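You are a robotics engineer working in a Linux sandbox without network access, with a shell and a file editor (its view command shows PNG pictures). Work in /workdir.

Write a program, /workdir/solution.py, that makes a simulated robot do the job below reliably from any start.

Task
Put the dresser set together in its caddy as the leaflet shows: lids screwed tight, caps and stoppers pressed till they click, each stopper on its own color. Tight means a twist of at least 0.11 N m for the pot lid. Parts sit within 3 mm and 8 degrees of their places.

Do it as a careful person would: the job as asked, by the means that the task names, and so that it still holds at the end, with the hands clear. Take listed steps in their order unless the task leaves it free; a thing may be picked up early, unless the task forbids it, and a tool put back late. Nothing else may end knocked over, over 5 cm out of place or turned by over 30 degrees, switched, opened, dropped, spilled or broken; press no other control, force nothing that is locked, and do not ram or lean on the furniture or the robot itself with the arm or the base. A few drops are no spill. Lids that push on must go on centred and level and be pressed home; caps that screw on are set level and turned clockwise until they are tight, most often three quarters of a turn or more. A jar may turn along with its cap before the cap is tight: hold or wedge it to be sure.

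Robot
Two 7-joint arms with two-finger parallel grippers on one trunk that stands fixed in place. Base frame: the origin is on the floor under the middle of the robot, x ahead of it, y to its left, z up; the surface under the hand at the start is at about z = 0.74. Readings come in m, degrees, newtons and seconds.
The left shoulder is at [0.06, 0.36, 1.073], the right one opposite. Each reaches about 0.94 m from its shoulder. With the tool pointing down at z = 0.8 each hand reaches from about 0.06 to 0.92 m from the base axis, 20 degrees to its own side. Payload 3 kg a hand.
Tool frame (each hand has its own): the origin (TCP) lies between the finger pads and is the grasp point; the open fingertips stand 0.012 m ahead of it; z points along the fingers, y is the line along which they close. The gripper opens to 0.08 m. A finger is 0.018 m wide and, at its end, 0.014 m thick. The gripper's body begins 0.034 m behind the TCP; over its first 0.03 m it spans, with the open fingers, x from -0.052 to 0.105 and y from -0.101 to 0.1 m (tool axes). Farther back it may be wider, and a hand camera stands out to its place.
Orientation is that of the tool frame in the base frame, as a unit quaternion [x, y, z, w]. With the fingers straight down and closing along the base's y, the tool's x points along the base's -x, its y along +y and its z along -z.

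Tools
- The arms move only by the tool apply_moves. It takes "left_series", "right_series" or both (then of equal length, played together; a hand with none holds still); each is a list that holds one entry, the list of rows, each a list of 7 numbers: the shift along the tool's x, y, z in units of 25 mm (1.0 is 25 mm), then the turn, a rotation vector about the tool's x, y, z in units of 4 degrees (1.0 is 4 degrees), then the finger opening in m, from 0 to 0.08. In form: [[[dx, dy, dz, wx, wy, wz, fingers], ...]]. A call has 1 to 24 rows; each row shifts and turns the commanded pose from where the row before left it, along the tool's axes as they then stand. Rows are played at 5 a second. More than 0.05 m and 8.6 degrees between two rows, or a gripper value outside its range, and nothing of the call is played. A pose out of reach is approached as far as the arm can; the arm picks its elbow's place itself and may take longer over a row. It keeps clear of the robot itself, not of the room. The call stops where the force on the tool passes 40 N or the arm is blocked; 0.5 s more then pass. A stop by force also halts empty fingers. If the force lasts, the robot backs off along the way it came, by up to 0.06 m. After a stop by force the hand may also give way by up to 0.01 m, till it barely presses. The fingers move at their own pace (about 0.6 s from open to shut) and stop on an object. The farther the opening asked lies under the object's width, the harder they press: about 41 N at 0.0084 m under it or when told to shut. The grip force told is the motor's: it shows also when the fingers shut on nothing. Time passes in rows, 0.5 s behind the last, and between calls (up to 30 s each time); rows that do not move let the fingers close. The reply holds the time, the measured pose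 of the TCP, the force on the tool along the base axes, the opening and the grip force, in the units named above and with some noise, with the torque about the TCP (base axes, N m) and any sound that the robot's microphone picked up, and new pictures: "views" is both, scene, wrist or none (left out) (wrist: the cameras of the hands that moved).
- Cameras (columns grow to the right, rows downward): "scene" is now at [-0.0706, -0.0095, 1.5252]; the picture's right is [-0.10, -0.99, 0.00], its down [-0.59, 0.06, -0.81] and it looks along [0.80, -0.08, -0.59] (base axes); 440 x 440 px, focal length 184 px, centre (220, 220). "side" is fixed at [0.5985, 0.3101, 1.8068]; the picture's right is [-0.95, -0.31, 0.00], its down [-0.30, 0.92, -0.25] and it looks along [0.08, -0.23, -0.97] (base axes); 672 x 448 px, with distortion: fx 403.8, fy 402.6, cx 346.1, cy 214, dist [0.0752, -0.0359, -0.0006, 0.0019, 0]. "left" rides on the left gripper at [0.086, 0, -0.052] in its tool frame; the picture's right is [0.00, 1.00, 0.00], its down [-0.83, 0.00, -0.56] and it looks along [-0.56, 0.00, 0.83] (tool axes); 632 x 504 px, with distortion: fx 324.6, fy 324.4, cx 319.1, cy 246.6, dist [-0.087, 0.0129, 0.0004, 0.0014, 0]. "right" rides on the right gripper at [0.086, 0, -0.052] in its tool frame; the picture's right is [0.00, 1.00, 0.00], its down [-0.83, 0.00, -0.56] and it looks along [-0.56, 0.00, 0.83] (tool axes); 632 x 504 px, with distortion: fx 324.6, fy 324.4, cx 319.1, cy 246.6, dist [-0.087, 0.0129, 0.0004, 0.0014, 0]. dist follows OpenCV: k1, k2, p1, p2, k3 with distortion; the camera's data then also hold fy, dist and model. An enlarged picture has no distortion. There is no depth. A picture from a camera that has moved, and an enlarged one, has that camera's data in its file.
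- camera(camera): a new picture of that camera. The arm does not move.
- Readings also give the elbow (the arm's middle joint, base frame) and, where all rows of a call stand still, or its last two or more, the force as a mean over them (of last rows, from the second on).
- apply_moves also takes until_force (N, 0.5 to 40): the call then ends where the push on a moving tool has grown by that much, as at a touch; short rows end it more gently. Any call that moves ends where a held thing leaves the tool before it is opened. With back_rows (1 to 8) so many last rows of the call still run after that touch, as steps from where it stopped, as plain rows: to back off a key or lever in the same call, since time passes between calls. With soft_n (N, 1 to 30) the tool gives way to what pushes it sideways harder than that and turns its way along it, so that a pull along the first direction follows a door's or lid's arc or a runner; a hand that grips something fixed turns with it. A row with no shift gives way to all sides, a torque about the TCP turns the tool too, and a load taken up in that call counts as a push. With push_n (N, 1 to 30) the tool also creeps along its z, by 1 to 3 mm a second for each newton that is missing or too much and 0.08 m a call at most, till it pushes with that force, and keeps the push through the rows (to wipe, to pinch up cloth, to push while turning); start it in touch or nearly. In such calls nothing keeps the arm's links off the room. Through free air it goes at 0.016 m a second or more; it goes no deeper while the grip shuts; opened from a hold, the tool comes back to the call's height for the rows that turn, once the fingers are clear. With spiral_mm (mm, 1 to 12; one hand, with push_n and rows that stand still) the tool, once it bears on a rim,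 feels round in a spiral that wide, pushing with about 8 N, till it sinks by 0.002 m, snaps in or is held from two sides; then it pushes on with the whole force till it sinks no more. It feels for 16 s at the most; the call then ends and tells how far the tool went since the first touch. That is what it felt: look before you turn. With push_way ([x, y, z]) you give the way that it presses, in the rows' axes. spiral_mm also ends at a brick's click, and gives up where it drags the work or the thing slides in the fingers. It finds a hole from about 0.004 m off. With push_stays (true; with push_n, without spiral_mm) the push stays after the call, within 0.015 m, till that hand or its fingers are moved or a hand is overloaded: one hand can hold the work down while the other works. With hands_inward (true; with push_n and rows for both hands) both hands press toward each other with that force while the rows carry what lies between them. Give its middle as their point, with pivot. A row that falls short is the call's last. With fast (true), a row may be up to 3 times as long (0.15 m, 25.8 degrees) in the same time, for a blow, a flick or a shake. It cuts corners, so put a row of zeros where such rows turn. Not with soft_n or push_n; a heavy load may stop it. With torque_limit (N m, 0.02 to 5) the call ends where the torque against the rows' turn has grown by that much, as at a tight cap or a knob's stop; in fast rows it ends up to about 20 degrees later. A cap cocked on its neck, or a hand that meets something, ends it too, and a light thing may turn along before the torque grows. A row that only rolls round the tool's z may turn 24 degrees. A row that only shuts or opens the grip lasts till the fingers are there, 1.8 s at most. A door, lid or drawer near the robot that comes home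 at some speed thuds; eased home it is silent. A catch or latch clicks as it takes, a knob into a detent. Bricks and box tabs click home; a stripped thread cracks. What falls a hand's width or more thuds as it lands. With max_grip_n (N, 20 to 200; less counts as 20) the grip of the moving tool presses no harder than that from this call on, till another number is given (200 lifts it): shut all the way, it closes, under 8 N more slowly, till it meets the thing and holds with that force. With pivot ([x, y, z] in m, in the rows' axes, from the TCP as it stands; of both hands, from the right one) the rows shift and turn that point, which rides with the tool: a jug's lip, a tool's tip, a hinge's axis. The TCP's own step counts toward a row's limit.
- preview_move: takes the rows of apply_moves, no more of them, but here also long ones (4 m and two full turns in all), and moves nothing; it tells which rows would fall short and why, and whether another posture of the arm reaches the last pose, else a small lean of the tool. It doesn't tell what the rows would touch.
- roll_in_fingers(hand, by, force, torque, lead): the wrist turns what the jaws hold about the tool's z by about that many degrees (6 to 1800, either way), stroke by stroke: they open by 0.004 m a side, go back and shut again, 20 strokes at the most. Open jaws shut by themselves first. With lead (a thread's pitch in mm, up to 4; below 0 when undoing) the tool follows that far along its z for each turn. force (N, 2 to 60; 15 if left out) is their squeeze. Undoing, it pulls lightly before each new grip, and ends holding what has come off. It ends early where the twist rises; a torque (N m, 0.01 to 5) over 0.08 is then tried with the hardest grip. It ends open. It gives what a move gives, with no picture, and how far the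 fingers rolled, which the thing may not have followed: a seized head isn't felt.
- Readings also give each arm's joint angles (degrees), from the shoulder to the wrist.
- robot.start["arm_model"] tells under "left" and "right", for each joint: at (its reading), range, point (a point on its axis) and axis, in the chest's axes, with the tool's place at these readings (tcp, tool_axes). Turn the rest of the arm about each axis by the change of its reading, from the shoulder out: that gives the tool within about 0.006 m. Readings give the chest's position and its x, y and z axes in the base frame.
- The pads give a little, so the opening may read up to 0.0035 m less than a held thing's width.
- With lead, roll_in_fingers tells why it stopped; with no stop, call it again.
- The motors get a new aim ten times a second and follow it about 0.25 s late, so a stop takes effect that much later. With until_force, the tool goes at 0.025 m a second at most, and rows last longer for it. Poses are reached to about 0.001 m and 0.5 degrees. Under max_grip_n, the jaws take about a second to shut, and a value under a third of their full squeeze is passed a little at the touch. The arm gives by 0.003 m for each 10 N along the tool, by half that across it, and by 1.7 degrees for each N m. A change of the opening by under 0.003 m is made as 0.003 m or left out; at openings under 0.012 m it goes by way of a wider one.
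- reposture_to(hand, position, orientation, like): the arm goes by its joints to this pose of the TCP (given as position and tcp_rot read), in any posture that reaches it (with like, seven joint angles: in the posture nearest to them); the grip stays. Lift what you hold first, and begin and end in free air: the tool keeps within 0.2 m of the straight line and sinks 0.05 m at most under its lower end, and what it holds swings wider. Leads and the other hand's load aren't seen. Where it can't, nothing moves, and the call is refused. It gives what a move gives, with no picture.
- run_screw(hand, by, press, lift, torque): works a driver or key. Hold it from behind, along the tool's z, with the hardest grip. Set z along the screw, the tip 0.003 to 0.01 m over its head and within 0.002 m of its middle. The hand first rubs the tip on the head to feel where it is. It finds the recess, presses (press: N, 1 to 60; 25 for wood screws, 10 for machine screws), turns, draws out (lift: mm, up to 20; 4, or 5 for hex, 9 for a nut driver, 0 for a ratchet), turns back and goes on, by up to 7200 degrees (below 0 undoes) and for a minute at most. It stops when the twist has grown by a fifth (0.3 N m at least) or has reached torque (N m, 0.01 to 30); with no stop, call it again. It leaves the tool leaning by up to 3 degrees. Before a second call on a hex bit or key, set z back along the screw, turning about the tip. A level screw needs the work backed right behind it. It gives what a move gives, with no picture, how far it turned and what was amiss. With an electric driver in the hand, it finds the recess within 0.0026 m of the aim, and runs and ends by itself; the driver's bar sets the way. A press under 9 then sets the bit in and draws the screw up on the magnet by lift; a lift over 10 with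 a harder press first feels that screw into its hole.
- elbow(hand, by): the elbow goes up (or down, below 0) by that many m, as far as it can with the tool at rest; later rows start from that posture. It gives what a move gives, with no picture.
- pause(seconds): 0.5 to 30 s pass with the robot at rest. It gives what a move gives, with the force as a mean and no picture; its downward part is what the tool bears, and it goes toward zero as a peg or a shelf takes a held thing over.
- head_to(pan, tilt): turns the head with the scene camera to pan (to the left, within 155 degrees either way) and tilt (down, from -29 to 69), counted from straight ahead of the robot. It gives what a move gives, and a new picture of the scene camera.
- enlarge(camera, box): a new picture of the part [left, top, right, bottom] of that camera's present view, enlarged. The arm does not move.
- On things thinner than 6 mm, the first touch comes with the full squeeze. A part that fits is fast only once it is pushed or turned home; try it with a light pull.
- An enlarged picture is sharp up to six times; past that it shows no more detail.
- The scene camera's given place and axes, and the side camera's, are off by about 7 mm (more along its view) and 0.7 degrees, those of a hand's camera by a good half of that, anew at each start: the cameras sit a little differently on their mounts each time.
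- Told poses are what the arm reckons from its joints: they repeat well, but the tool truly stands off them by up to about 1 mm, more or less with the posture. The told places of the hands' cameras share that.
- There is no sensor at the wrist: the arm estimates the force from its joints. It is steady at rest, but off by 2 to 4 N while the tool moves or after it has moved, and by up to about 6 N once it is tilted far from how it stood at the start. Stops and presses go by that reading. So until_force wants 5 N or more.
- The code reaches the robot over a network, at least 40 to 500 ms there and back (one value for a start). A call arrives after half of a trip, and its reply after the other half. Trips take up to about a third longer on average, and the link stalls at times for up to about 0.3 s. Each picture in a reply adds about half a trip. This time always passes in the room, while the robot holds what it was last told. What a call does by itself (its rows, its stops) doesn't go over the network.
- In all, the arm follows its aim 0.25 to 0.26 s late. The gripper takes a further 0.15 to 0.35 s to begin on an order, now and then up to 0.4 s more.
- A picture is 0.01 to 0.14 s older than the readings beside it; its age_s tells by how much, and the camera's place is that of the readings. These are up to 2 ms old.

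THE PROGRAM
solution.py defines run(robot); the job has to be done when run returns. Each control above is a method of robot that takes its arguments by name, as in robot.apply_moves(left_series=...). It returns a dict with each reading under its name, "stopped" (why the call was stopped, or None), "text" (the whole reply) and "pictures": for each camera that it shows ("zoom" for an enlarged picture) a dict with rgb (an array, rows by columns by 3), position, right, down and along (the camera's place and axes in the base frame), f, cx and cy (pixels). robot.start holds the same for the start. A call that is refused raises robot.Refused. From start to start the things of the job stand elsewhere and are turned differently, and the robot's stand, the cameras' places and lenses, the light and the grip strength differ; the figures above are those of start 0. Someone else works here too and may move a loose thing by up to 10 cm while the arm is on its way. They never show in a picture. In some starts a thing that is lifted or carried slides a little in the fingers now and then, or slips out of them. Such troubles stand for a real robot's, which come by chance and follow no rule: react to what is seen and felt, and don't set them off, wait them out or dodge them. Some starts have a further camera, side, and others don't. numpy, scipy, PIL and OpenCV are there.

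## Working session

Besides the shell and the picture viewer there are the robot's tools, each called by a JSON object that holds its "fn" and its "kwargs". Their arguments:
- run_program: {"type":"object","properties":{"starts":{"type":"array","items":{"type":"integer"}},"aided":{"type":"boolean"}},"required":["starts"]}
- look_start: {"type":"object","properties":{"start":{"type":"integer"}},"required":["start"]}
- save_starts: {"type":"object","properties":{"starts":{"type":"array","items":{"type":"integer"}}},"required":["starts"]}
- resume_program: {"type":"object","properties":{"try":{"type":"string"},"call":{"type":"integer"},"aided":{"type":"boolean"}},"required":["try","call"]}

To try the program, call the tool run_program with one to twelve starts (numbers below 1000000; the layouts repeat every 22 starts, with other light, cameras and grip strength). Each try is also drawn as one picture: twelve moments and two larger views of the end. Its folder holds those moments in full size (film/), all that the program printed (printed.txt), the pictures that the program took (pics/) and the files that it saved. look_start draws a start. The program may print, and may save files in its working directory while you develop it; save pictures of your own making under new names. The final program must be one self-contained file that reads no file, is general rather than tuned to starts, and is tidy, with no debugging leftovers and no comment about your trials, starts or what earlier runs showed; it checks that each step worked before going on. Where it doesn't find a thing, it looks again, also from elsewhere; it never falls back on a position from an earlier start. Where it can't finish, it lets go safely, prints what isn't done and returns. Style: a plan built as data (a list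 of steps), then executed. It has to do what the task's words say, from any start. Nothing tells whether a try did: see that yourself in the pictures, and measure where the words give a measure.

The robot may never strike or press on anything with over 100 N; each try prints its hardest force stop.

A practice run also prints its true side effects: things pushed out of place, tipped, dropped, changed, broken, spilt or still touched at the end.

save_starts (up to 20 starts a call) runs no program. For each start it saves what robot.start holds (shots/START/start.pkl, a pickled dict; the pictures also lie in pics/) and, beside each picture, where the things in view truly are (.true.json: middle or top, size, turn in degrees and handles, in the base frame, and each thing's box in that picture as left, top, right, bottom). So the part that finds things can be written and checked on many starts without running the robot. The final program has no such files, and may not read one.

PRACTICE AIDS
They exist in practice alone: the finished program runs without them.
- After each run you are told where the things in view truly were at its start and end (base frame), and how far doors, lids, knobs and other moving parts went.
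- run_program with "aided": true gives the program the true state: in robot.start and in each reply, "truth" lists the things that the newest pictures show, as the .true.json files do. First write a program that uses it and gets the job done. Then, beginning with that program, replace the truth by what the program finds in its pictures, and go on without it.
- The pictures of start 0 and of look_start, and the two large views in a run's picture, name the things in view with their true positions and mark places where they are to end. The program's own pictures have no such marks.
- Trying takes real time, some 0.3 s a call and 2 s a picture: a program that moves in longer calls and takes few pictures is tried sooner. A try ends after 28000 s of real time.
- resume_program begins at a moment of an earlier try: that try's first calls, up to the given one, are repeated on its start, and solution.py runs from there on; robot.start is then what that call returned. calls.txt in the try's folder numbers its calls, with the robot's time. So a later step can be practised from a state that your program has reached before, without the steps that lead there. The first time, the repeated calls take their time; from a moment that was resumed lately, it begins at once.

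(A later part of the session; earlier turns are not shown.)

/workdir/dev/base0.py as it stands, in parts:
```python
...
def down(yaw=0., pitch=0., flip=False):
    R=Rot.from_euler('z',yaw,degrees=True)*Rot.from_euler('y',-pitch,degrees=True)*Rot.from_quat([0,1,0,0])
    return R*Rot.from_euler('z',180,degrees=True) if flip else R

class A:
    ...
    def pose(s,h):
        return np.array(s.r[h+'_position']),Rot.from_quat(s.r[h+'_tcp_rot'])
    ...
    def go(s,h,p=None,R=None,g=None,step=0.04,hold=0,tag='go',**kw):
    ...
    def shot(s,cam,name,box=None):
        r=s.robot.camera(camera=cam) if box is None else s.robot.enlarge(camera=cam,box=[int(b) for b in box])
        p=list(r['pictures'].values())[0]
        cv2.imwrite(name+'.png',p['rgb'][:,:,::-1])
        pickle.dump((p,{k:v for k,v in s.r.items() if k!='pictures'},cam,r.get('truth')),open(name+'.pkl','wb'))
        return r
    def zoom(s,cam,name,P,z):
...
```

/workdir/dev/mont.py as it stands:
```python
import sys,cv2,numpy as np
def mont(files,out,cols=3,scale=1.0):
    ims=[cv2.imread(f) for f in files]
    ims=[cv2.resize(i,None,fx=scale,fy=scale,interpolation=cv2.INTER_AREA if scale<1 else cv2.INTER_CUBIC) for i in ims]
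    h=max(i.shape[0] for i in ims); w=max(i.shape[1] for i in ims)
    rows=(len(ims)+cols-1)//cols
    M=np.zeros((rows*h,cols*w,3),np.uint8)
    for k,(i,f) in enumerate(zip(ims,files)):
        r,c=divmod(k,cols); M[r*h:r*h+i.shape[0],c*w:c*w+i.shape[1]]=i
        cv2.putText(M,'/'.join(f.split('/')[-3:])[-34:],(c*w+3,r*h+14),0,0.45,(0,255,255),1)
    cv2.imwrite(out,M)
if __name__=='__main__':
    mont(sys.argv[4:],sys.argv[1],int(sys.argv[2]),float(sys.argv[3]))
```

View /workdir/view/a.png

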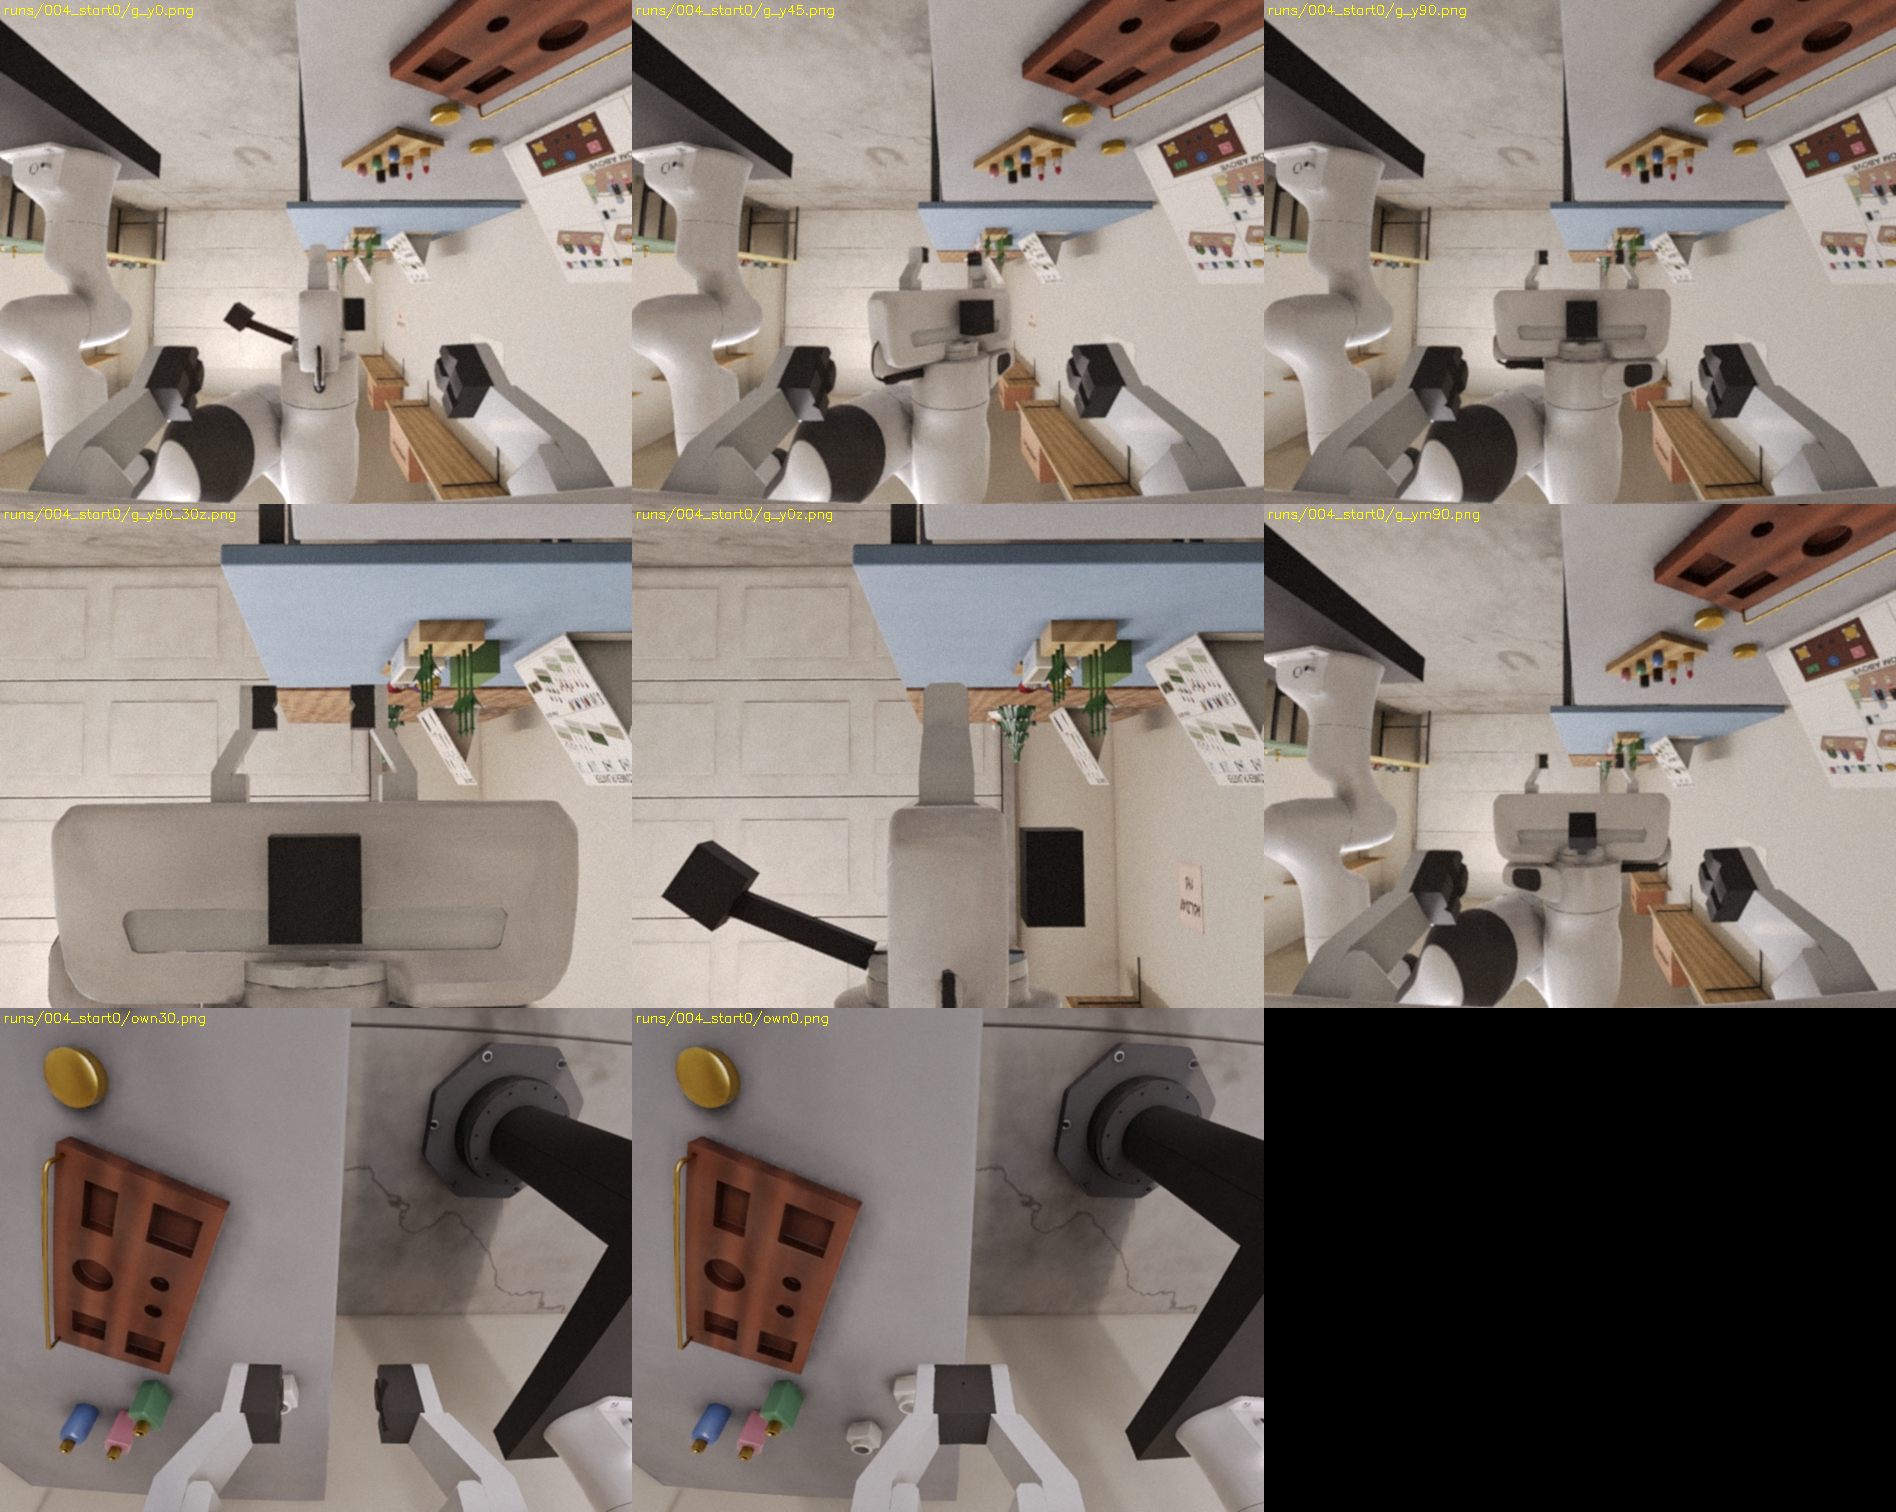

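View /workdir/view/b.png

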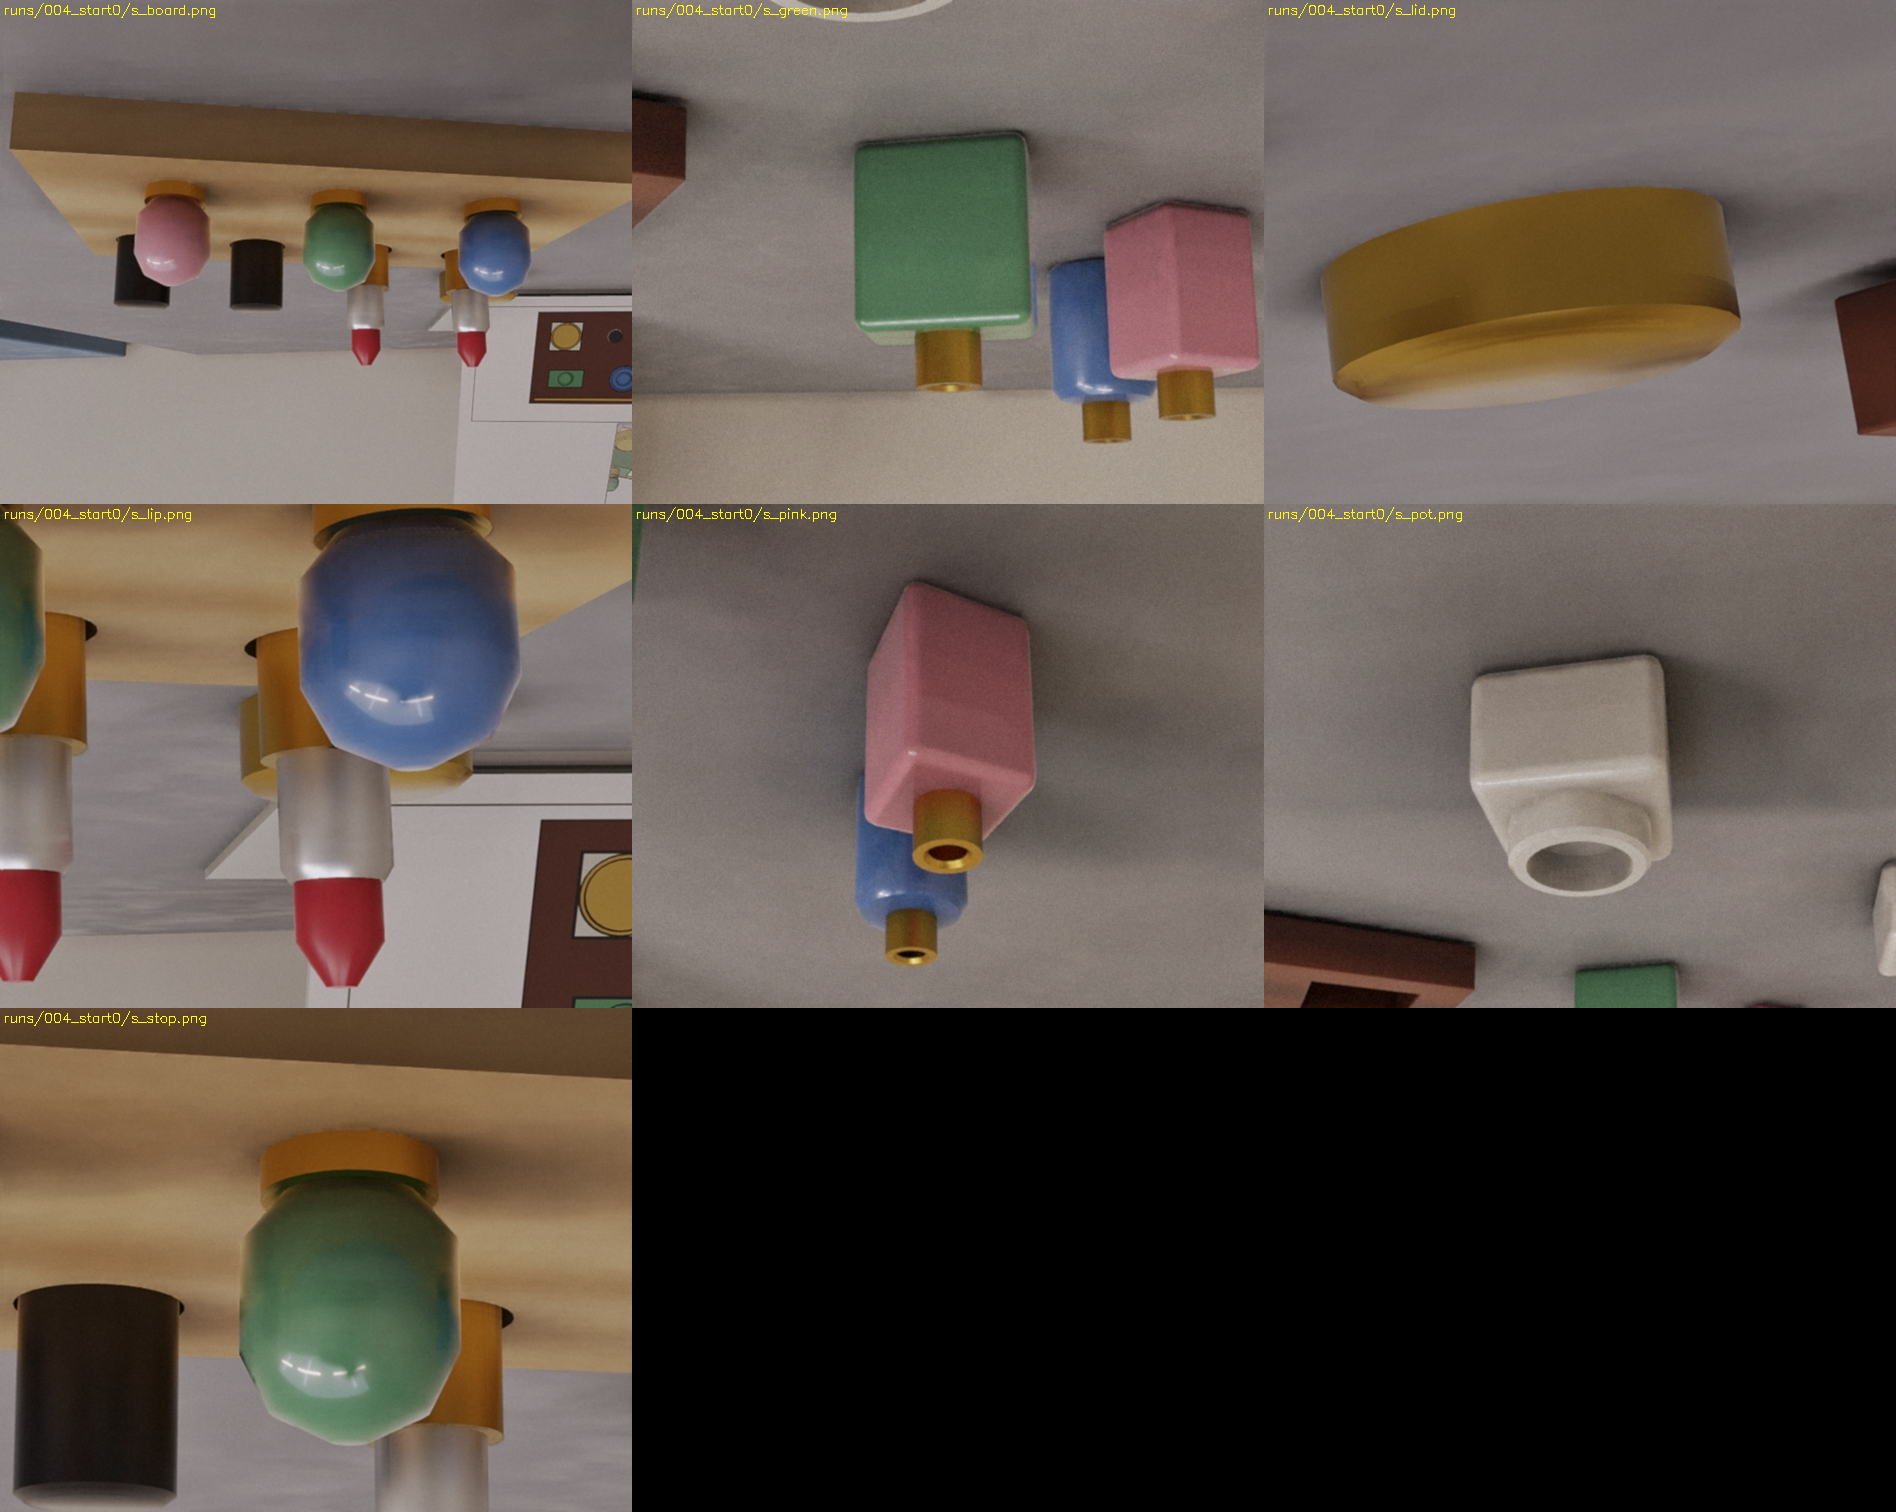

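```bash
cd /workdir; cat >> dev/base0.py <<'E'
def lookpose(P,az,tilt,dist,flip=False):
    R=down(az,tilt,flip)
    d=np.array([-0.62,0,0.785])
    return np.array(P)-R.apply(np.array([0.086,0,-0.052])+dist*d),R
def T(a,name,k=0,near=None):
    L=[t for t in a.truth if t['name']==name]
    return L[k] if near is None else min(L,key=lambda t:np.linalg.norm(np.array(t['centre'][:2])-near))
E
cat dev/base0.py > solution.py; cat >> solution.py <<'E'
def run(robot):
    a=A(robot)
    C=[0.76,0.01,0.76]
    a.go('left',[0.6,0.42,1.0],down())
    for i,(az,tilt,dist,flip) in enumerate([(0,0,.28,0),(-60,-5,.27,0),(70,0,.28,0),(130,-15,.27,0),(200,-30,.30,0),(200,-30,.22,0),(100,-10,.2,0),(20,10,.2,0)]):
        p,R=lookpose(C,az,tilt,dist,flip); a.go('right',p,R,hold=3); a.shot('right',f'cR{i}')
    B=[0.692,-0.346,0.76]
    a.go('right',[0.68,-0.2,0.95])
    for i,(az,tilt,dist,flip) in enumerate([(0,0,.22,0),(-70,0,.22,0),(70,0,.22,0),(170,-30,.22,0)]):
        p,R=lookpose(B,az,tilt,dist,flip); a.go('right',p,R,hold=3); a.zoom('right',f'bR{i}',B,1.7); a.zoom('right',f'lR{i}',[0.744,-0.189,0.75],3)
    a.go('right',[0.62,-0.40,0.98],down(60))
    a.go('right',[0.62,-0.40,0.98],down(0))
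    for i,(az,tilt,dist,flip) in enumerate([(0,0,.28,0),(60,-5,.27,0),(-70,0,.28,0),(-130,-15,.27,0),(-200,-30,.30,0),(-100,-10,.2,0),(-20,10,.2,0)]):
        p,R=lookpose(C,az,tilt,dist,flip); a.go('left',p,R,hold=3); a.shot('left',f'cL{i}')
    a.go('left',[0.65,0.2,0.95])
    for i,(az,tilt,dist,flip) in enumerate([(0,0,.2,0),(70,0,.2,0),(-70,0,.2,0),(-170,-30,.2,0)]):
        P=[0.694,0.342,0.76]
        p,R=lookpose(P,az,tilt,dist,flip); a.go('left',p,R,hold=3); a.zoom('left',f'pL{i}',P,3)
    for i,(az,tilt,dist,flip) in enumerate([(-170,-40,.26,0),(-70,0,.24,0),(-20,10,.24,0),(50,10,.24,0)]):
        P=[0.86,0.29,0.775]
        p,R=lookpose(P,az,tilt,dist,flip); a.go('left',p,R,hold=3); a.zoom('left',f'tL{i}',P,1.8)
    # show the undersides
    a.go('left',[0.6,0.25,1.0],down())
    a.go('left',[0.62,0.02,0.93],down(-90,45))
    for name,xy,z,yaw,w in [('stop',(0.665,-0.333),0.772,-27,0.036),('cap',(0.709,-0.380),0.774,-27,0.036),('lip',(0.748,-0.301),0.772,-27,0.036),('lid',(0.744,-0.189),0.755,63,0.06)]:
        a.go('right',[*xy,0.85],down(yaw),g=w,hold=2)
        a.zoom('right',name+'_above',[*xy,z],3)
        a.go('right',[*xy,z],step=0.015,hold=2)
        a.go('right',g=0.0,hold=6,max_grip_n=30)
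        a.zoom('right',name+'_gripped',[*xy,z],2.5)
        a.go('right',[*xy,0.86],step=0.015)
        a.go('right',[0.62,-0.10,0.93],down(90),hold=2)
        a.zoom('right',name+'_held',a.pose('right')[0],2.5)
        a.zoom('left',name+'_side',a.pose('right')[0]-[0,0,0.006],4)
        a.go('right',[0.62,-0.10,0.93],down(90,35),hold=2)
        a.zoom('left',name+'_under',a.pose('right')[0]-[0,0,0.0],4)
        a.go('right',[*xy,0.86],down(yaw),hold=2)
        a.go('right',[*xy,z],step=0.01,hold=2)
        a.go('right',g=w,hold=4)
        a.go('right',[*xy,0.86],step=0.02)
E
```

```text
(no output)
```

{"fn": "run_program", "kwargs": {"starts": [0], "aided": true}}

```text
start 0: the program ran to its end; ended at 219 s after 125 calls; force stops 0; side effects: none; picture: runs/005_start0/film.png
truly, at the start (base frame, m): dresser caddy middle [0.76, 0.01, 0.764], turned -116.0 degrees; scent bottle middle [0.871, 0.32, 0.775], turned -114.0 degrees; scent bottle middle [0.944, 0.306, 0.775], turned -93.0 degrees; scent bottle middle [0.796, 0.234, 0.775], turned -78.0 degrees; cream pot middle [0.604, 0.21, 0.76], turned -81.0 degrees; open lipstick middle [0.748, -0.301, 0.773], turned -117.0 degrees; cream pot middle [0.694, 0.342, 0.76], turned -74.0 degrees; open lipstick middle [0.728, -0.34, 0.773], turned -117.0 degrees; bottle stopper middle [0.642, -0.378, 0.765], turned -117.0 degrees; bottle stopper middle [0.687, -0.288, 0.765], turned -117.0 degrees; bottle stopper middle [0.665, -0.333, 0.765], turned -117.0 degrees; pot lid middle [0.744, -0.189, 0.748], turned -62.0 degrees; lipstick cap middle [0.709, -0.38, 0.763], turned -117.0 degrees; pot lid middle [0.859, -0.305, 0.748], turned -85.0 degrees; lipstick cap middle [0.689, -0.419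, 0.763], turned -117.0 degrees; stopper board middle [0.692, -0.346, 0.748], turned -117.0 degrees
truly, at the end (base frame, m): dresser caddy middle [0.76, 0.01, 0.764], turned -116.0 degrees; scent bottle middle [0.871, 0.32, 0.775], turned -114.0 degrees; scent bottle middle [0.944, 0.306, 0.775], turned -93.0 degrees; scent bottle middle [0.796, 0.234, 0.775], turned -78.0 degrees; cream pot middle [0.604, 0.21, 0.76], turned -81.0 degrees; open lipstick middle [0.748, -0.301, 0.773], turned -117.0 degrees; cream pot middle [0.694, 0.342, 0.76], turned -74.0 degrees; open lipstick middle [0.729, -0.34, 0.773], turned -116.0 degrees; bottle stopper middle [0.643, -0.378, 0.765], turned -117.0 degrees; bottle stopper middle [0.688, -0.288, 0.765], turned -117.0 degrees; bottle stopper middle [0.665, -0.333, 0.765], turned -116.0 degrees; pot lid middle [0.742, -0.189, 0.748], turned -62.0 degrees; lipstick cap middle [0.709, -0.38, 0.763], turned -117.0 degrees; pot lid middle [0.859, -0.305, 0.748], turned -85.0 degrees; lipstick cap middle [0.689, -0.42, 0.763], turned -117.0 degrees; stopper board middle [0.692, -0.347, 0.748], turned -117.0 degrees
.5 q [15.0, 39.5, -11.8, 93.9, 10.4, 47.5, 25.8]
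go right [ 0.7459 -0.3     0.7719] err [-2.1  1.  -0.1] [ 0.33 -0.08  0.07] None t 189.7 F [0.1, 0.8, -0.1] T [-0.02, -0.04, -0.08] g 0.018 27.4 q [13.7, 49.0, -9.9, 91.7, 11.9, 40.2, 24.9]
go right [ 0.7459 -0.3     0.7719] err [-2.1  1.  -0.1] [ 0.33 -0.08  0.07] None t 191.7 F [-0.1, 0.9, 0.1] T [-0.03, -0.07, -0.07] g 0.036 0.1 q [13.7, 49.0, -9.9, 91.7, 11.9, 40.2, 24.9]
go right [ 0.7457 -0.3001  0.8598] err [-2.3  0.9 -0.2] [ 0.33 -0.08  0.07] None t 193.4 F [0.6, 0.4, -1.5] T [0.1, -0.03, -0.13] g 0.036 0.1 q [14.7, 39.5, -11.4, 93.9, 10.1, 47.4, 25.9]
go right [ 0.7425 -0.1883  0.851 ] err [-1.5  0.7  1. ] [ 0.45  0.14 -0.07] None t 196.8 F [0.2, 1.4, -0.4] T [-0.01, -0.13, 0.01] g 0.06 0.0 q [8.3, 42.6, 7.0, 89.2, -5.7, 48.7, -45.7]
go right [ 0.7426 -0.1881  0.7556] err [-1.4  0.9  0.6] [ 0.45  0.14 -0.23] None t 199.4 F [0.1, 0.4, -0.4] T [0.07, -0.1, 0.08] g 0.06 0.1 q [8.9, 53.0, 6.1, 86.1, -6.8, 41.2, -45.1]
go right [ 0.7426 -0.1881  0.7557] err [-1.4  0.9  0.7] [ 0.45  0.14 -0.23] None t 202.3 F [0.2, 0.2, -0.4] T [0.08, -0.09, 0.09] g 0.0421 24.8 q [8.9, 53.0, 6.1, 86.1, -6.8, 41.2, -45.1]
go right [ 0.742  -0.1887  0.8609] err [-2.   0.3  0.9] [ 0.45  0.14 -0.23] None t 204.5 F [0.8, 0.8, -0.4] T [-0.02, -0.03, -0.04] g 0.0421 24.4 q [9.4, 41.5, 5.6, 89.4, -4.3, 49.4, -46.4]
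go right [ 0.6181 -0.0997  0.9308] err [-1.9  0.3  0.8] [ 0.16 -0.    0.  ] None t 206.6 F [0.1, 1.0, 0.3] T [-0.04, -0.04, -0.02] g 0.0421 24.6 q [11.5, 21.6, 14.3, 111.8, -6.8, 47.3, -60.5]
go right [ 0.6182 -0.0996  0.9313] err [-1.8  0.4  1.3] [ 0.15 -0.28  0.08] None t 209.0 F [1.9, 1.7, 1.3] T [-0.23, -0.05, 0.18] g 0.0421 24.4 q [-12.0, 22.4, 33.3, 119.6, 38.1, 35.7, -102.3]
go right [ 0.7423 -0.1882  0.8607] err [-1.7  0.8  0.7] [ 0.22 -0.14 -0.07] None t 211.5 F [-0.7, 0.8, -0.2] T [0.01, -0.08, 0.12] g 0.0421 24.3 q [12.7, 41.3, 1.6, 89.6, -1.1, 49.0, -48.2]
go right [ 0.7422 -0.1881  0.7559] err [-1.8  0.9  0.9] [ 0.32 -0.08 -0.07] None t 214.7 F [0.4, 1.0, 0.0] T [0.02, 0.03, 0.04] g 0.0421 24.5 q [12.6, 52.7, 1.7, 86.4, -1.7, 40.7, -47.9]
go right [ 0.7422 -0.1881  0.7559] err [-1.8  0.9  0.9] [ 0.22 -0.14 -0.07] None t 216.7 F [0.4, 1.0, 0.2] T [0.04, 0.02, 0.04] g 0.0601 0.2 q [12.6, 52.7, 1.7, 86.4, -1.7, 40.7, -47.9]
go right [ 0.7422 -0.1883  0.8609] err [-1.8  0.7  0.9] [ 0.32 -0.08 -0.07] None t 218.6 F [0.5, 0.8, -0.4] T [0.04, 0.03, -0.08] g 0.0601 0.1 q [12.1, 41.2, 2.4, 89.6, -1.8, 49.1, -47.8]
```

```bash
cd /workdir; d=runs/005_start0; cut -c1-95 $d/printed.txt | head -48; grep -h ">>" $d/printed.txt | cut -c1-200; grep -o "g 0.0[0-9]* [0-9][0-9]\.[0-9]" $d/printed.txt | uniq | head -40 | tr '\n' ';'; python3 dev/mont.py view/a.png 5 0.6 $d/{stop,cap,lip,lid}_{above,gripped,held,side,under}.png
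```

```text
go left [0.6001 0.42   1.0004] err [0.1 0.  0.4] [-0.23  0.11  0.  ] None t 1.8 F [-1.6, -1.8, 
go right [0.6718 0.0099 0.9285] err [-0.6 -0.1  0.7] [0. 0. 0.] None t 4.4 F [0.8, 1.3, 0.1] T 
go right [0.7256 0.0682 0.9269] err [-0.8  0.   0.5] [ 0.23 -0.09 -0.22] None t 7.5 F [0.4, 1.4
go right [ 0.7297 -0.0724  0.9284] err [-0.3 -0.1  0.6] [ 0.13 -0.19  0.05] None t 12.3 F [0.4,
go right [ 0.7833 -0.0193  0.9362] err [-0.6 -0.8  0.6] [ 0.14 -0.04 -0.12] None t 15.4 F [-1.6
go right [0.7543 0.008  0.9696] err [-0.9 -0.2  0.7] [ 0.19 -0.1  -0.16] None t 18.6 F [1.0, 0.
go right [0.7435 0.0042 0.8907] err [-0.8 -0.1  1. ] [ 0.19 -0.1  -0.16] None t 20.7 F [0.8, 0.
go right [ 0.7621 -0.009   0.8704] err [-1.2 -0.1  0.4] [ 0.24 -0.1  -0.22] None t 24.7 F [-0.4
go right [ 0.7063 -0.0092  0.8578] err [-1.4 -0.2  1. ] [ 0.2   0.13 -0.09] None t 28.4 F [0.3,
go right [ 0.6783 -0.2003  0.9491] err [-1.7 -0.3 -0.9] [0.31 0.15 0.03] None t 30.4 F [0.4, 0.
go right [ 0.6405 -0.3459  0.8805] err [-1.1  0.1 -0.2] [0.23 0.11 0.  ] None t 32.6 F [-1.3, 0
go right [ 0.6735 -0.2979  0.8799] err [-1.3  0.7 -0.8] [0.16 0.03 0.11] None t 36.1 F [0.2, 0.
go right [ 0.6737 -0.393   0.8801] err [-1.1  0.4 -0.6] [-0.13  0.19 -0.36] None t 41.4 F [-0.2
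go right [ 0.6737 -0.3427  0.8891] err [-1.9  0.4 -0.6] [-0.06 -0.02  0.01] None t 45.6 F [-0.4
go right [ 0.6185 -0.3993  0.9796] err [-1.5  0.7 -0.4] [ 0.06 -0.1  -0.25] None t 49.7 F [0.7,
go right [ 0.6184 -0.3993  0.9797] err [-1.6  0.7 -0.3] [ 0.   -0.23  0.11] None t 52.0 F [-0.7
go left [0.6722 0.0099 0.927 ] err [-0.2 -0.1 -0.8] [0.   0.11 0.11] None t 55.4 F [-1.5, -1.4,
go left [ 0.7258 -0.0488  0.9255] err [-0.6 -0.6 -0.9] [0.01 0.17 0.05] None t 58.4 F [-2.4, -0
go left [0.7294 0.0919 0.9276] err [-0.6 -0.4 -0.2] [-0.07 -0.09 -0.05] None t 63.3 F [-1.3, -0
go left [0.7829 0.0381 0.9351] err [-1.  -0.4 -0.5] [-0.09 -0.12 -0.04] None t 66.3 F [-2.9, 0.
go left [0.7546 0.0113 0.9684] err [-0.6 -0.5 -0.5] [-0.19 -0.1   0.16] None t 69.6 F [-2.8, -3
go left [0.7622 0.0279 0.8696] err [-1.1 -1.  -0.4] [-0.22  0.07  0.07] None t 73.6 F [-1.8, 0.
go left [0.7072 0.0282 0.8562] err [-0.5 -0.8 -0.6] [ 0.04  0.09 -0.12] None t 77.3 F [-3.0, -1
go left [0.6486 0.1995 0.9502] err [-1.4 -0.5  0.2] [-0.2   0.02 -0.13] None t 79.3 F [-2.9, -2
go left [0.6551 0.3413 0.8641] err [-0.9 -0.7 -0.9] [-0.23 -0.11 -0.11] None t 81.6 F [-1.9, -1
go left [0.68   0.3057 0.8641] err [-1.  -0.6 -0.9] [-0.17  0.44 -0.11] None t 84.8 F [-1.7, -0
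go left [0.6801 0.3769 0.8637] err [-0.9 -0.8 -1.3] [-0.06  0.32 -0.05] None t 89.8 F [-2.2, -0
go left [0.673  0.3377 0.8689] err [-1.7 -0.9 -1. ] [-0.04 -0.14 -0.04] None t 93.9 F [-3.5, -0
go left [0.8189 0.2816 0.9389] err [-1.5 -1.4 -1. ] [0.19 0.09 0.21] None t 96.3 F [-3.7, -3.2,
go left [0.8376 0.3483 0.9101] err [-0.9 -0.7 -1.3] [-0.03  0.16 -0.05] None t 100.6 F [-1.6, -
go left [0.7782 0.3183 0.8976] err [-1.4 -1.  -0.8] [-0.13 -0.23 -0.12] None t 103.4 F [-2.6, -
go left [0.8036 0.2237 0.8972] err [-1.4 -0.8 -1.2] [ 0.07 -0.09 -0.11] None t 106.7 F [-0.4, -
go left [0.5992 0.249  0.9992] err [-0.8 -1.  -0.8] [0.11 0.   0.  ] None t 109.7 F [-1.4, -1.0
go left [0.6185 0.0198 0.9292] err [-1.5 -0.2 -0.8] [-0.33  0.11  0.04] None t 113.7 F [-3.3, -
go right [ 0.6637 -0.3324  0.8495] err [-1.3  0.6 -0.5] [ 0.11 -0.03 -0.07] None t 115.5 F [-0.
go right [ 0.6644 -0.3324  0.7708] err [-0.6  0.6 -1.2] [ 0.11 -0.03 -0.07] None t 117.9 F [0.0
go right [ 0.6644 -0.3324  0.771 ] err [-0.6  0.6 -1. ] [ 0.11 -0.03 -0.07] None t 120.6 F [-0.
go right [ 0.6636 -0.3325  0.8594] err [-1.4  0.5 -0.6] [ 0.06 -0.25 -0.07] None t 123.1 F [0.2
go right [ 0.6181 -0.0998  0.9302] err [-1.9  0.2  0.2] [-0.08 -0.08 -0.16] None t 127.1 F [0.6
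go right [ 0.6186 -0.0995  0.9298] err [-1.4  0.5 -0.2] [ 0.13  0.1  -0.05] None t 129.6 F [0.9
go right [ 0.6634 -0.3326  0.8604] err [-1.6  0.4  0.4] [ 0.2  -0.16  0.18] None t 134.1 F [-0.
go right [ 0.6644 -0.3327  0.7834] err [-0.6  0.3 11.4] [-0.02 -0.58  0.18] None t 136.9 F [-8.
go right [ 0.6644 -0.3329  0.7834] err [-0.6  0.1 11.4] [-0.02 -0.58  0.18] None t 139.6 F [-0.
go right [ 0.6634 -0.3328  0.8596] err [-1.6  0.2 -0.4] [ 0.22 -0.05  0.18] None t 141.2 F [0.7
go right [ 0.7071 -0.3798  0.8496] err [-1.9  0.2 -0.4] [ 0.22 -0.05  0.18] None t 142.6 F [0.7
go right [ 0.7074 -0.3789  0.7738] err [-1.6  1.1 -0.2] [ 0.11 -0.03  0.18] None t 145.1 F [-0.
go right [ 0.7074 -0.379   0.7738] err [-1.6  1.  -0.2] [ 0.11 -0.03  0.18] None t 147.7 F [-1.
go right [ 0.7073 -0.3792  0.859 ] err [-1.7  0.8 -1. ] [ 0.11 -0.03  0.18] None t 149.7 F [-0.
g 0.0216 24.6;g 0.0205 24.0;g 0.0205 23.6;g 0.0205 24.4;g 0.0205 23.8;g 0.0206 25.2;g 0.021 24.5;g 0.021 24.4;g 0.021 24.8;g 0.021 25.3;g 0.021 24.1;g 0.018 27.3;g 0.018 27.8;g 0.018 27.7;g 0.018 27.6;g 0.018 27.5;g 0.018 27.4;g 0.0421 24.8;g 0.0421 24.4;g 0.0421 24.6;g 0.0421 24.4;g 0.0421 24.3;g 0.0421 24.5;
```

View /workdir/view/a.png

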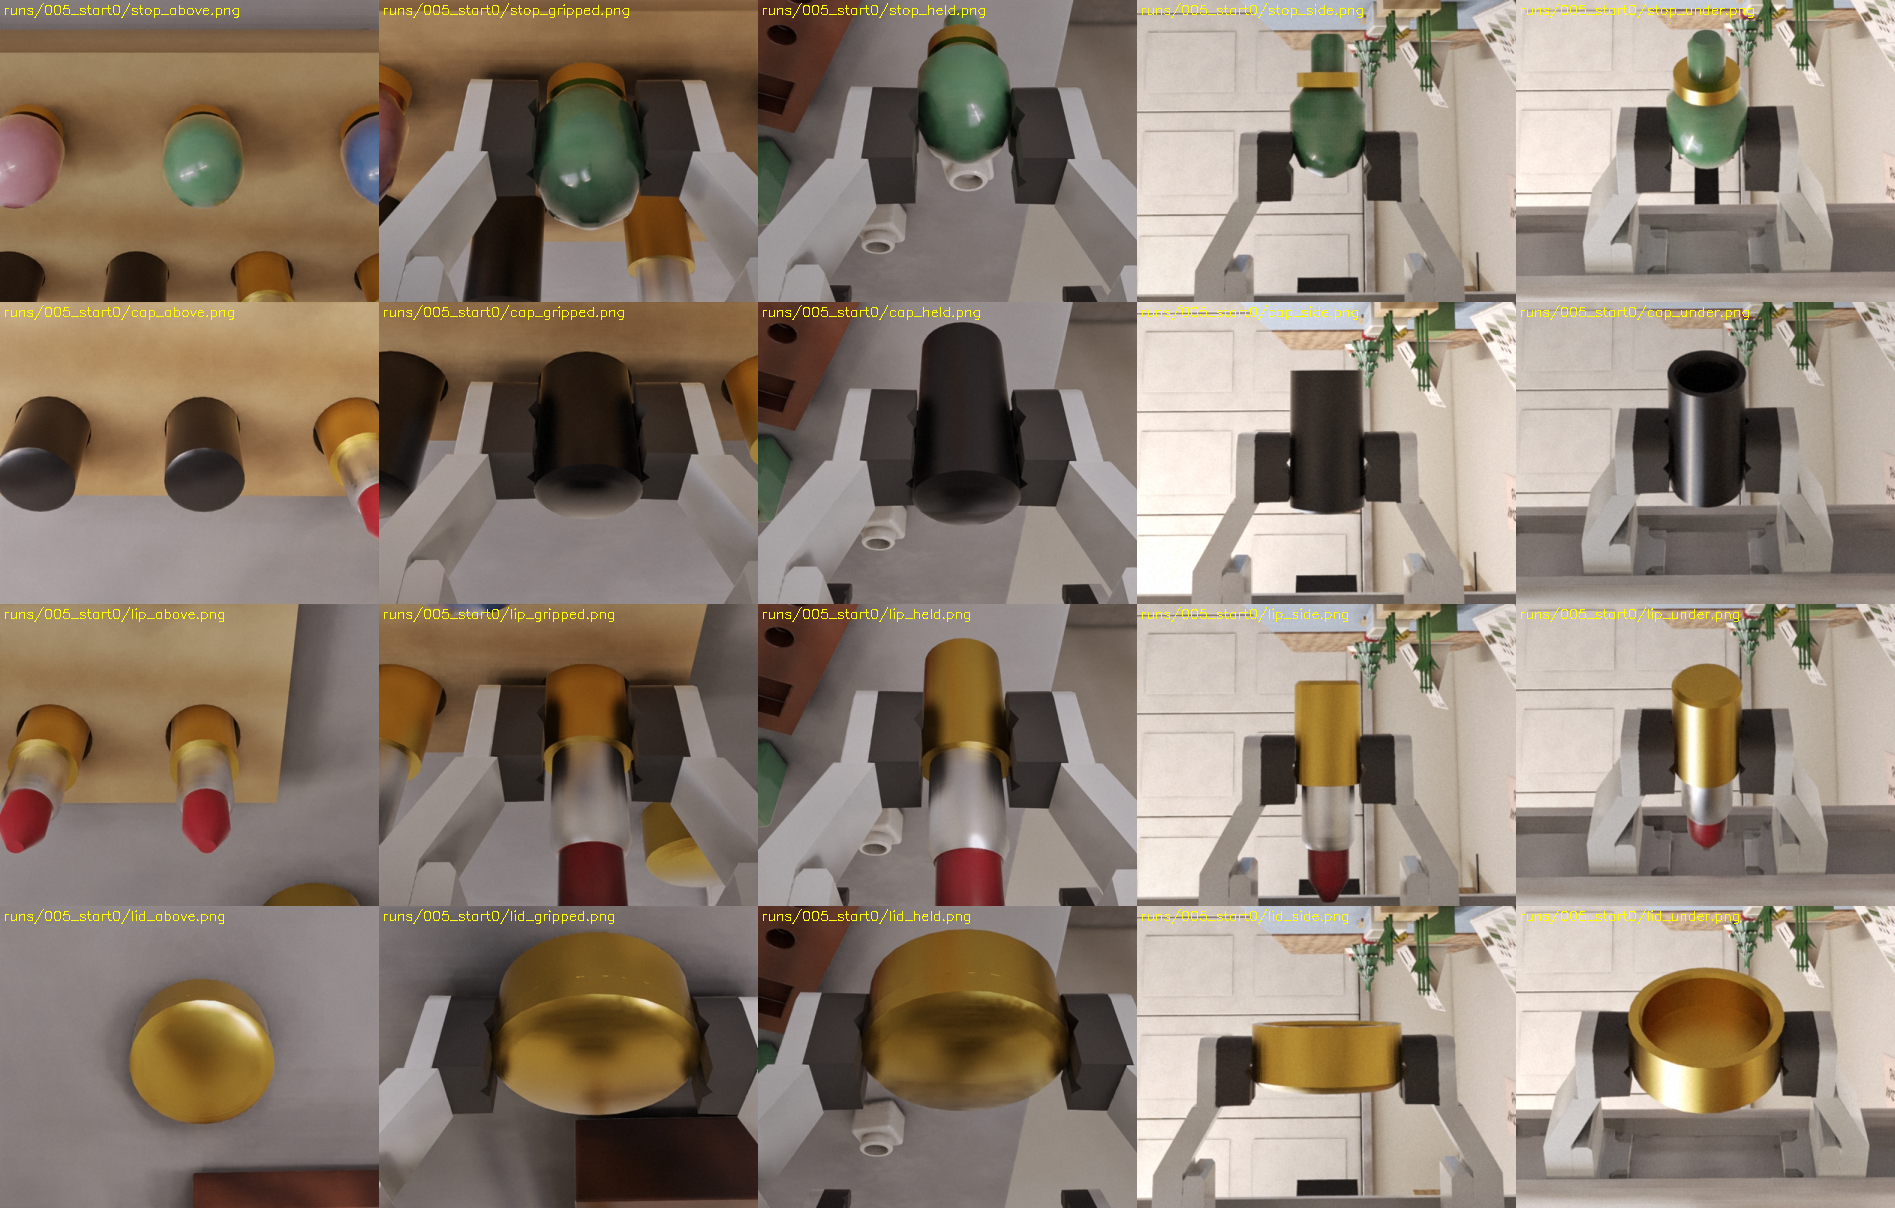

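```bash
cd /workdir; d=runs/005_start0; sed -n 36,45p $d/printed.txt | cut -c1-175;  python3 dev/mont.py view/a.png 5 0.6 $d/cR*.png $d/bR*.png $d/pL*.png $d/tL*.png; python3 - <<'E'
import pickle,glob,numpy as np
from scipy.spatial.transform import Rotation as Rot
for h in ('left','right'):
  P=[];A=[]
  for s in range(40):
    st=pickle.load(open(f'shots/{s}/start.pkl','rb')); p=st['pictures'][h]
    R=np.array(st['arm_model'][h]['tool_axes']).T; R=np.array(st['chest axes']).T@R
    R=Rot.from_quat(st[h+'_tcp_rot']).as_matrix()
    P.append(R.T@(p['position']-np.array(st[h+'_position']))); A.append(np.r_[R.T@p['right'],R.T@p['along']])
  np.set_printoptions(suppress=True,precision=5)
  print(h,np.mean(P,0),np.std(P,0),np.mean(A,0),np.std(A,0))
print({(tuple(pickle.load(open(f'shots/{s}/start.pkl','rb'))['pictures'][h]['dist']),pickle.load(open(f'shots/{s}/start.pkl','rb'))['pictures'][h]['cx']) for s in range(40) for h in ('left','right')})
print({(pickle.load(open(f'shots/{s}/start.pkl','rb'))['pictures']['scene']['f']) for s in range(40)})
E
```

```text
go right [ 0.6644 -0.3324  0.7708] err [-0.6  0.6 -1.2] [ 0.11 -0.03 -0.07] None t 117.9 F [0.0, 2.0, 0.2] T [-0.14, -0.06, 0.03] g 0.0356 0.0 q [-0.8, 37.6, 3.3, 113.4, -3.9,
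go right [ 0.6644 -0.3324  0.771 ] err [-0.6  0.6 -1. ] [ 0.11 -0.03 -0.07] None t 120.6 F [-0.2, 1.8, 0.3] T [-0.12, -0.07, 0.03] g 0.0216 24.6 q [-0.8, 37.6, 3.3, 113.4, -3.
go right [ 0.6636 -0.3325  0.8594] err [-1.4  0.5 -0.6] [ 0.06 -0.25 -0.07] None t 123.1 F [0.2, 1.5, 0.0] T [-0.11, -0.04, -0.07] g 0.0205 24.0 q [-1.2, 26.6, 3.9, 115.6, -2.
go right [ 0.6181 -0.0998  0.9302] err [-1.9  0.2  0.2] [-0.08 -0.08 -0.16] None t 127.1 F [0.6, -0.5, 0.7] T [0.21, -0.02, -0.07] g 0.0205 23.6 q [-3.4, 24.1, 30.4, 111.5, -1
go right [ 0.6186 -0.0995  0.9298] err [-1.4  0.5 -0.2] [ 0.13  0.1  -0.05] None t 129.6 F [0.9, 0.8, 1.7] T [-0.14, -0.03, 0.05] g 0.0205 24.4 q [-32.1, 31.0, 54.3, 121.0, 17
go right [ 0.6634 -0.3326  0.8604] err [-1.6  0.4  0.4] [ 0.2  -0.16  0.18] None t 134.1 F [-0.4, 0.3, -0.4] T [0.04, -0.13, -0.03] g 0.0205 23.8 q [3.5, 26.4, -0.9, 115.7, 0.
go right [ 0.6644 -0.3327  0.7834] err [-0.6  0.3 11.4] [-0.02 -0.58  0.18] None t 136.9 F [-8.0, -0.2, 25.0] T [-0.05, -0.02, 0.05] g 0.0206 25.2 q [3.5, 35.9, -0.9, 114.1, 1
go right [ 0.6644 -0.3329  0.7834] err [-0.6  0.1 11.4] [-0.02 -0.58  0.18] None t 139.6 F [-0.3, 1.0, 1.1] T [0.01, -0.13, 0.07] g 0.0356 0.1 q [3.5, 35.8, -0.9, 114.3, 1.2, 
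go right [ 0.6634 -0.3328  0.8596] err [-1.6  0.2 -0.4] [ 0.22 -0.05  0.18] None t 141.2 F [0.7, 0.9, -0.1] T [0.06, -0.02, -0.01] g 0.0356 0.0 q [3.7, 26.5, -1.2, 115.7, 1.0,
go right [ 0.7071 -0.3798  0.8496] err [-1.9  0.2 -0.4] [ 0.22 -0.05  0.18] None t 142.6 F [0.7, 1.0, -0.4] T [0.05, 0.02, 0.06] g 0.0356 0.1 q [-0.1, 33.6, -1.8, 105.1, 1.7, 
left [ 0.08652  0.00017 -0.05218] [0.00087 0.00096 0.00044] [-0.00014  1.       0.00011 -0.56217 -0.00017  0.82703] [0.00098 0.      0.00098 0.00091 0.0011  0.00062]
right [ 0.08627  0.00007 -0.05128] [0.00053 0.00026 0.00069] [-0.00032  1.       0.00017 -0.56216 -0.00032  0.82703] [0.00097 0.      0.00101 0.00095 0.00108 0.00065]
{((np.float64(-0.087), np.float64(0.0129), np.float64(0.0004), np.float64(0.0014), np.float64(0.0)), 319.1)}
{165.2, 166.3, 170.8, 170.5, 174.0, 181.1, 182.4, 183.9, 184.4, 181.6, 185.5, 191.4, 192.0, 195.1, 195.8, 198.4, 198.9, 201.5, 203.2, 203.7, 205.6, 206.7, 209.4, 210.9, 212.7, 213.5, 213.4, 215.3, 214.3, 217.8, 218.5, 218.3, 220.3, 221.6, 224.5, 225.4, 226.5, 227.4, 226.0}
```

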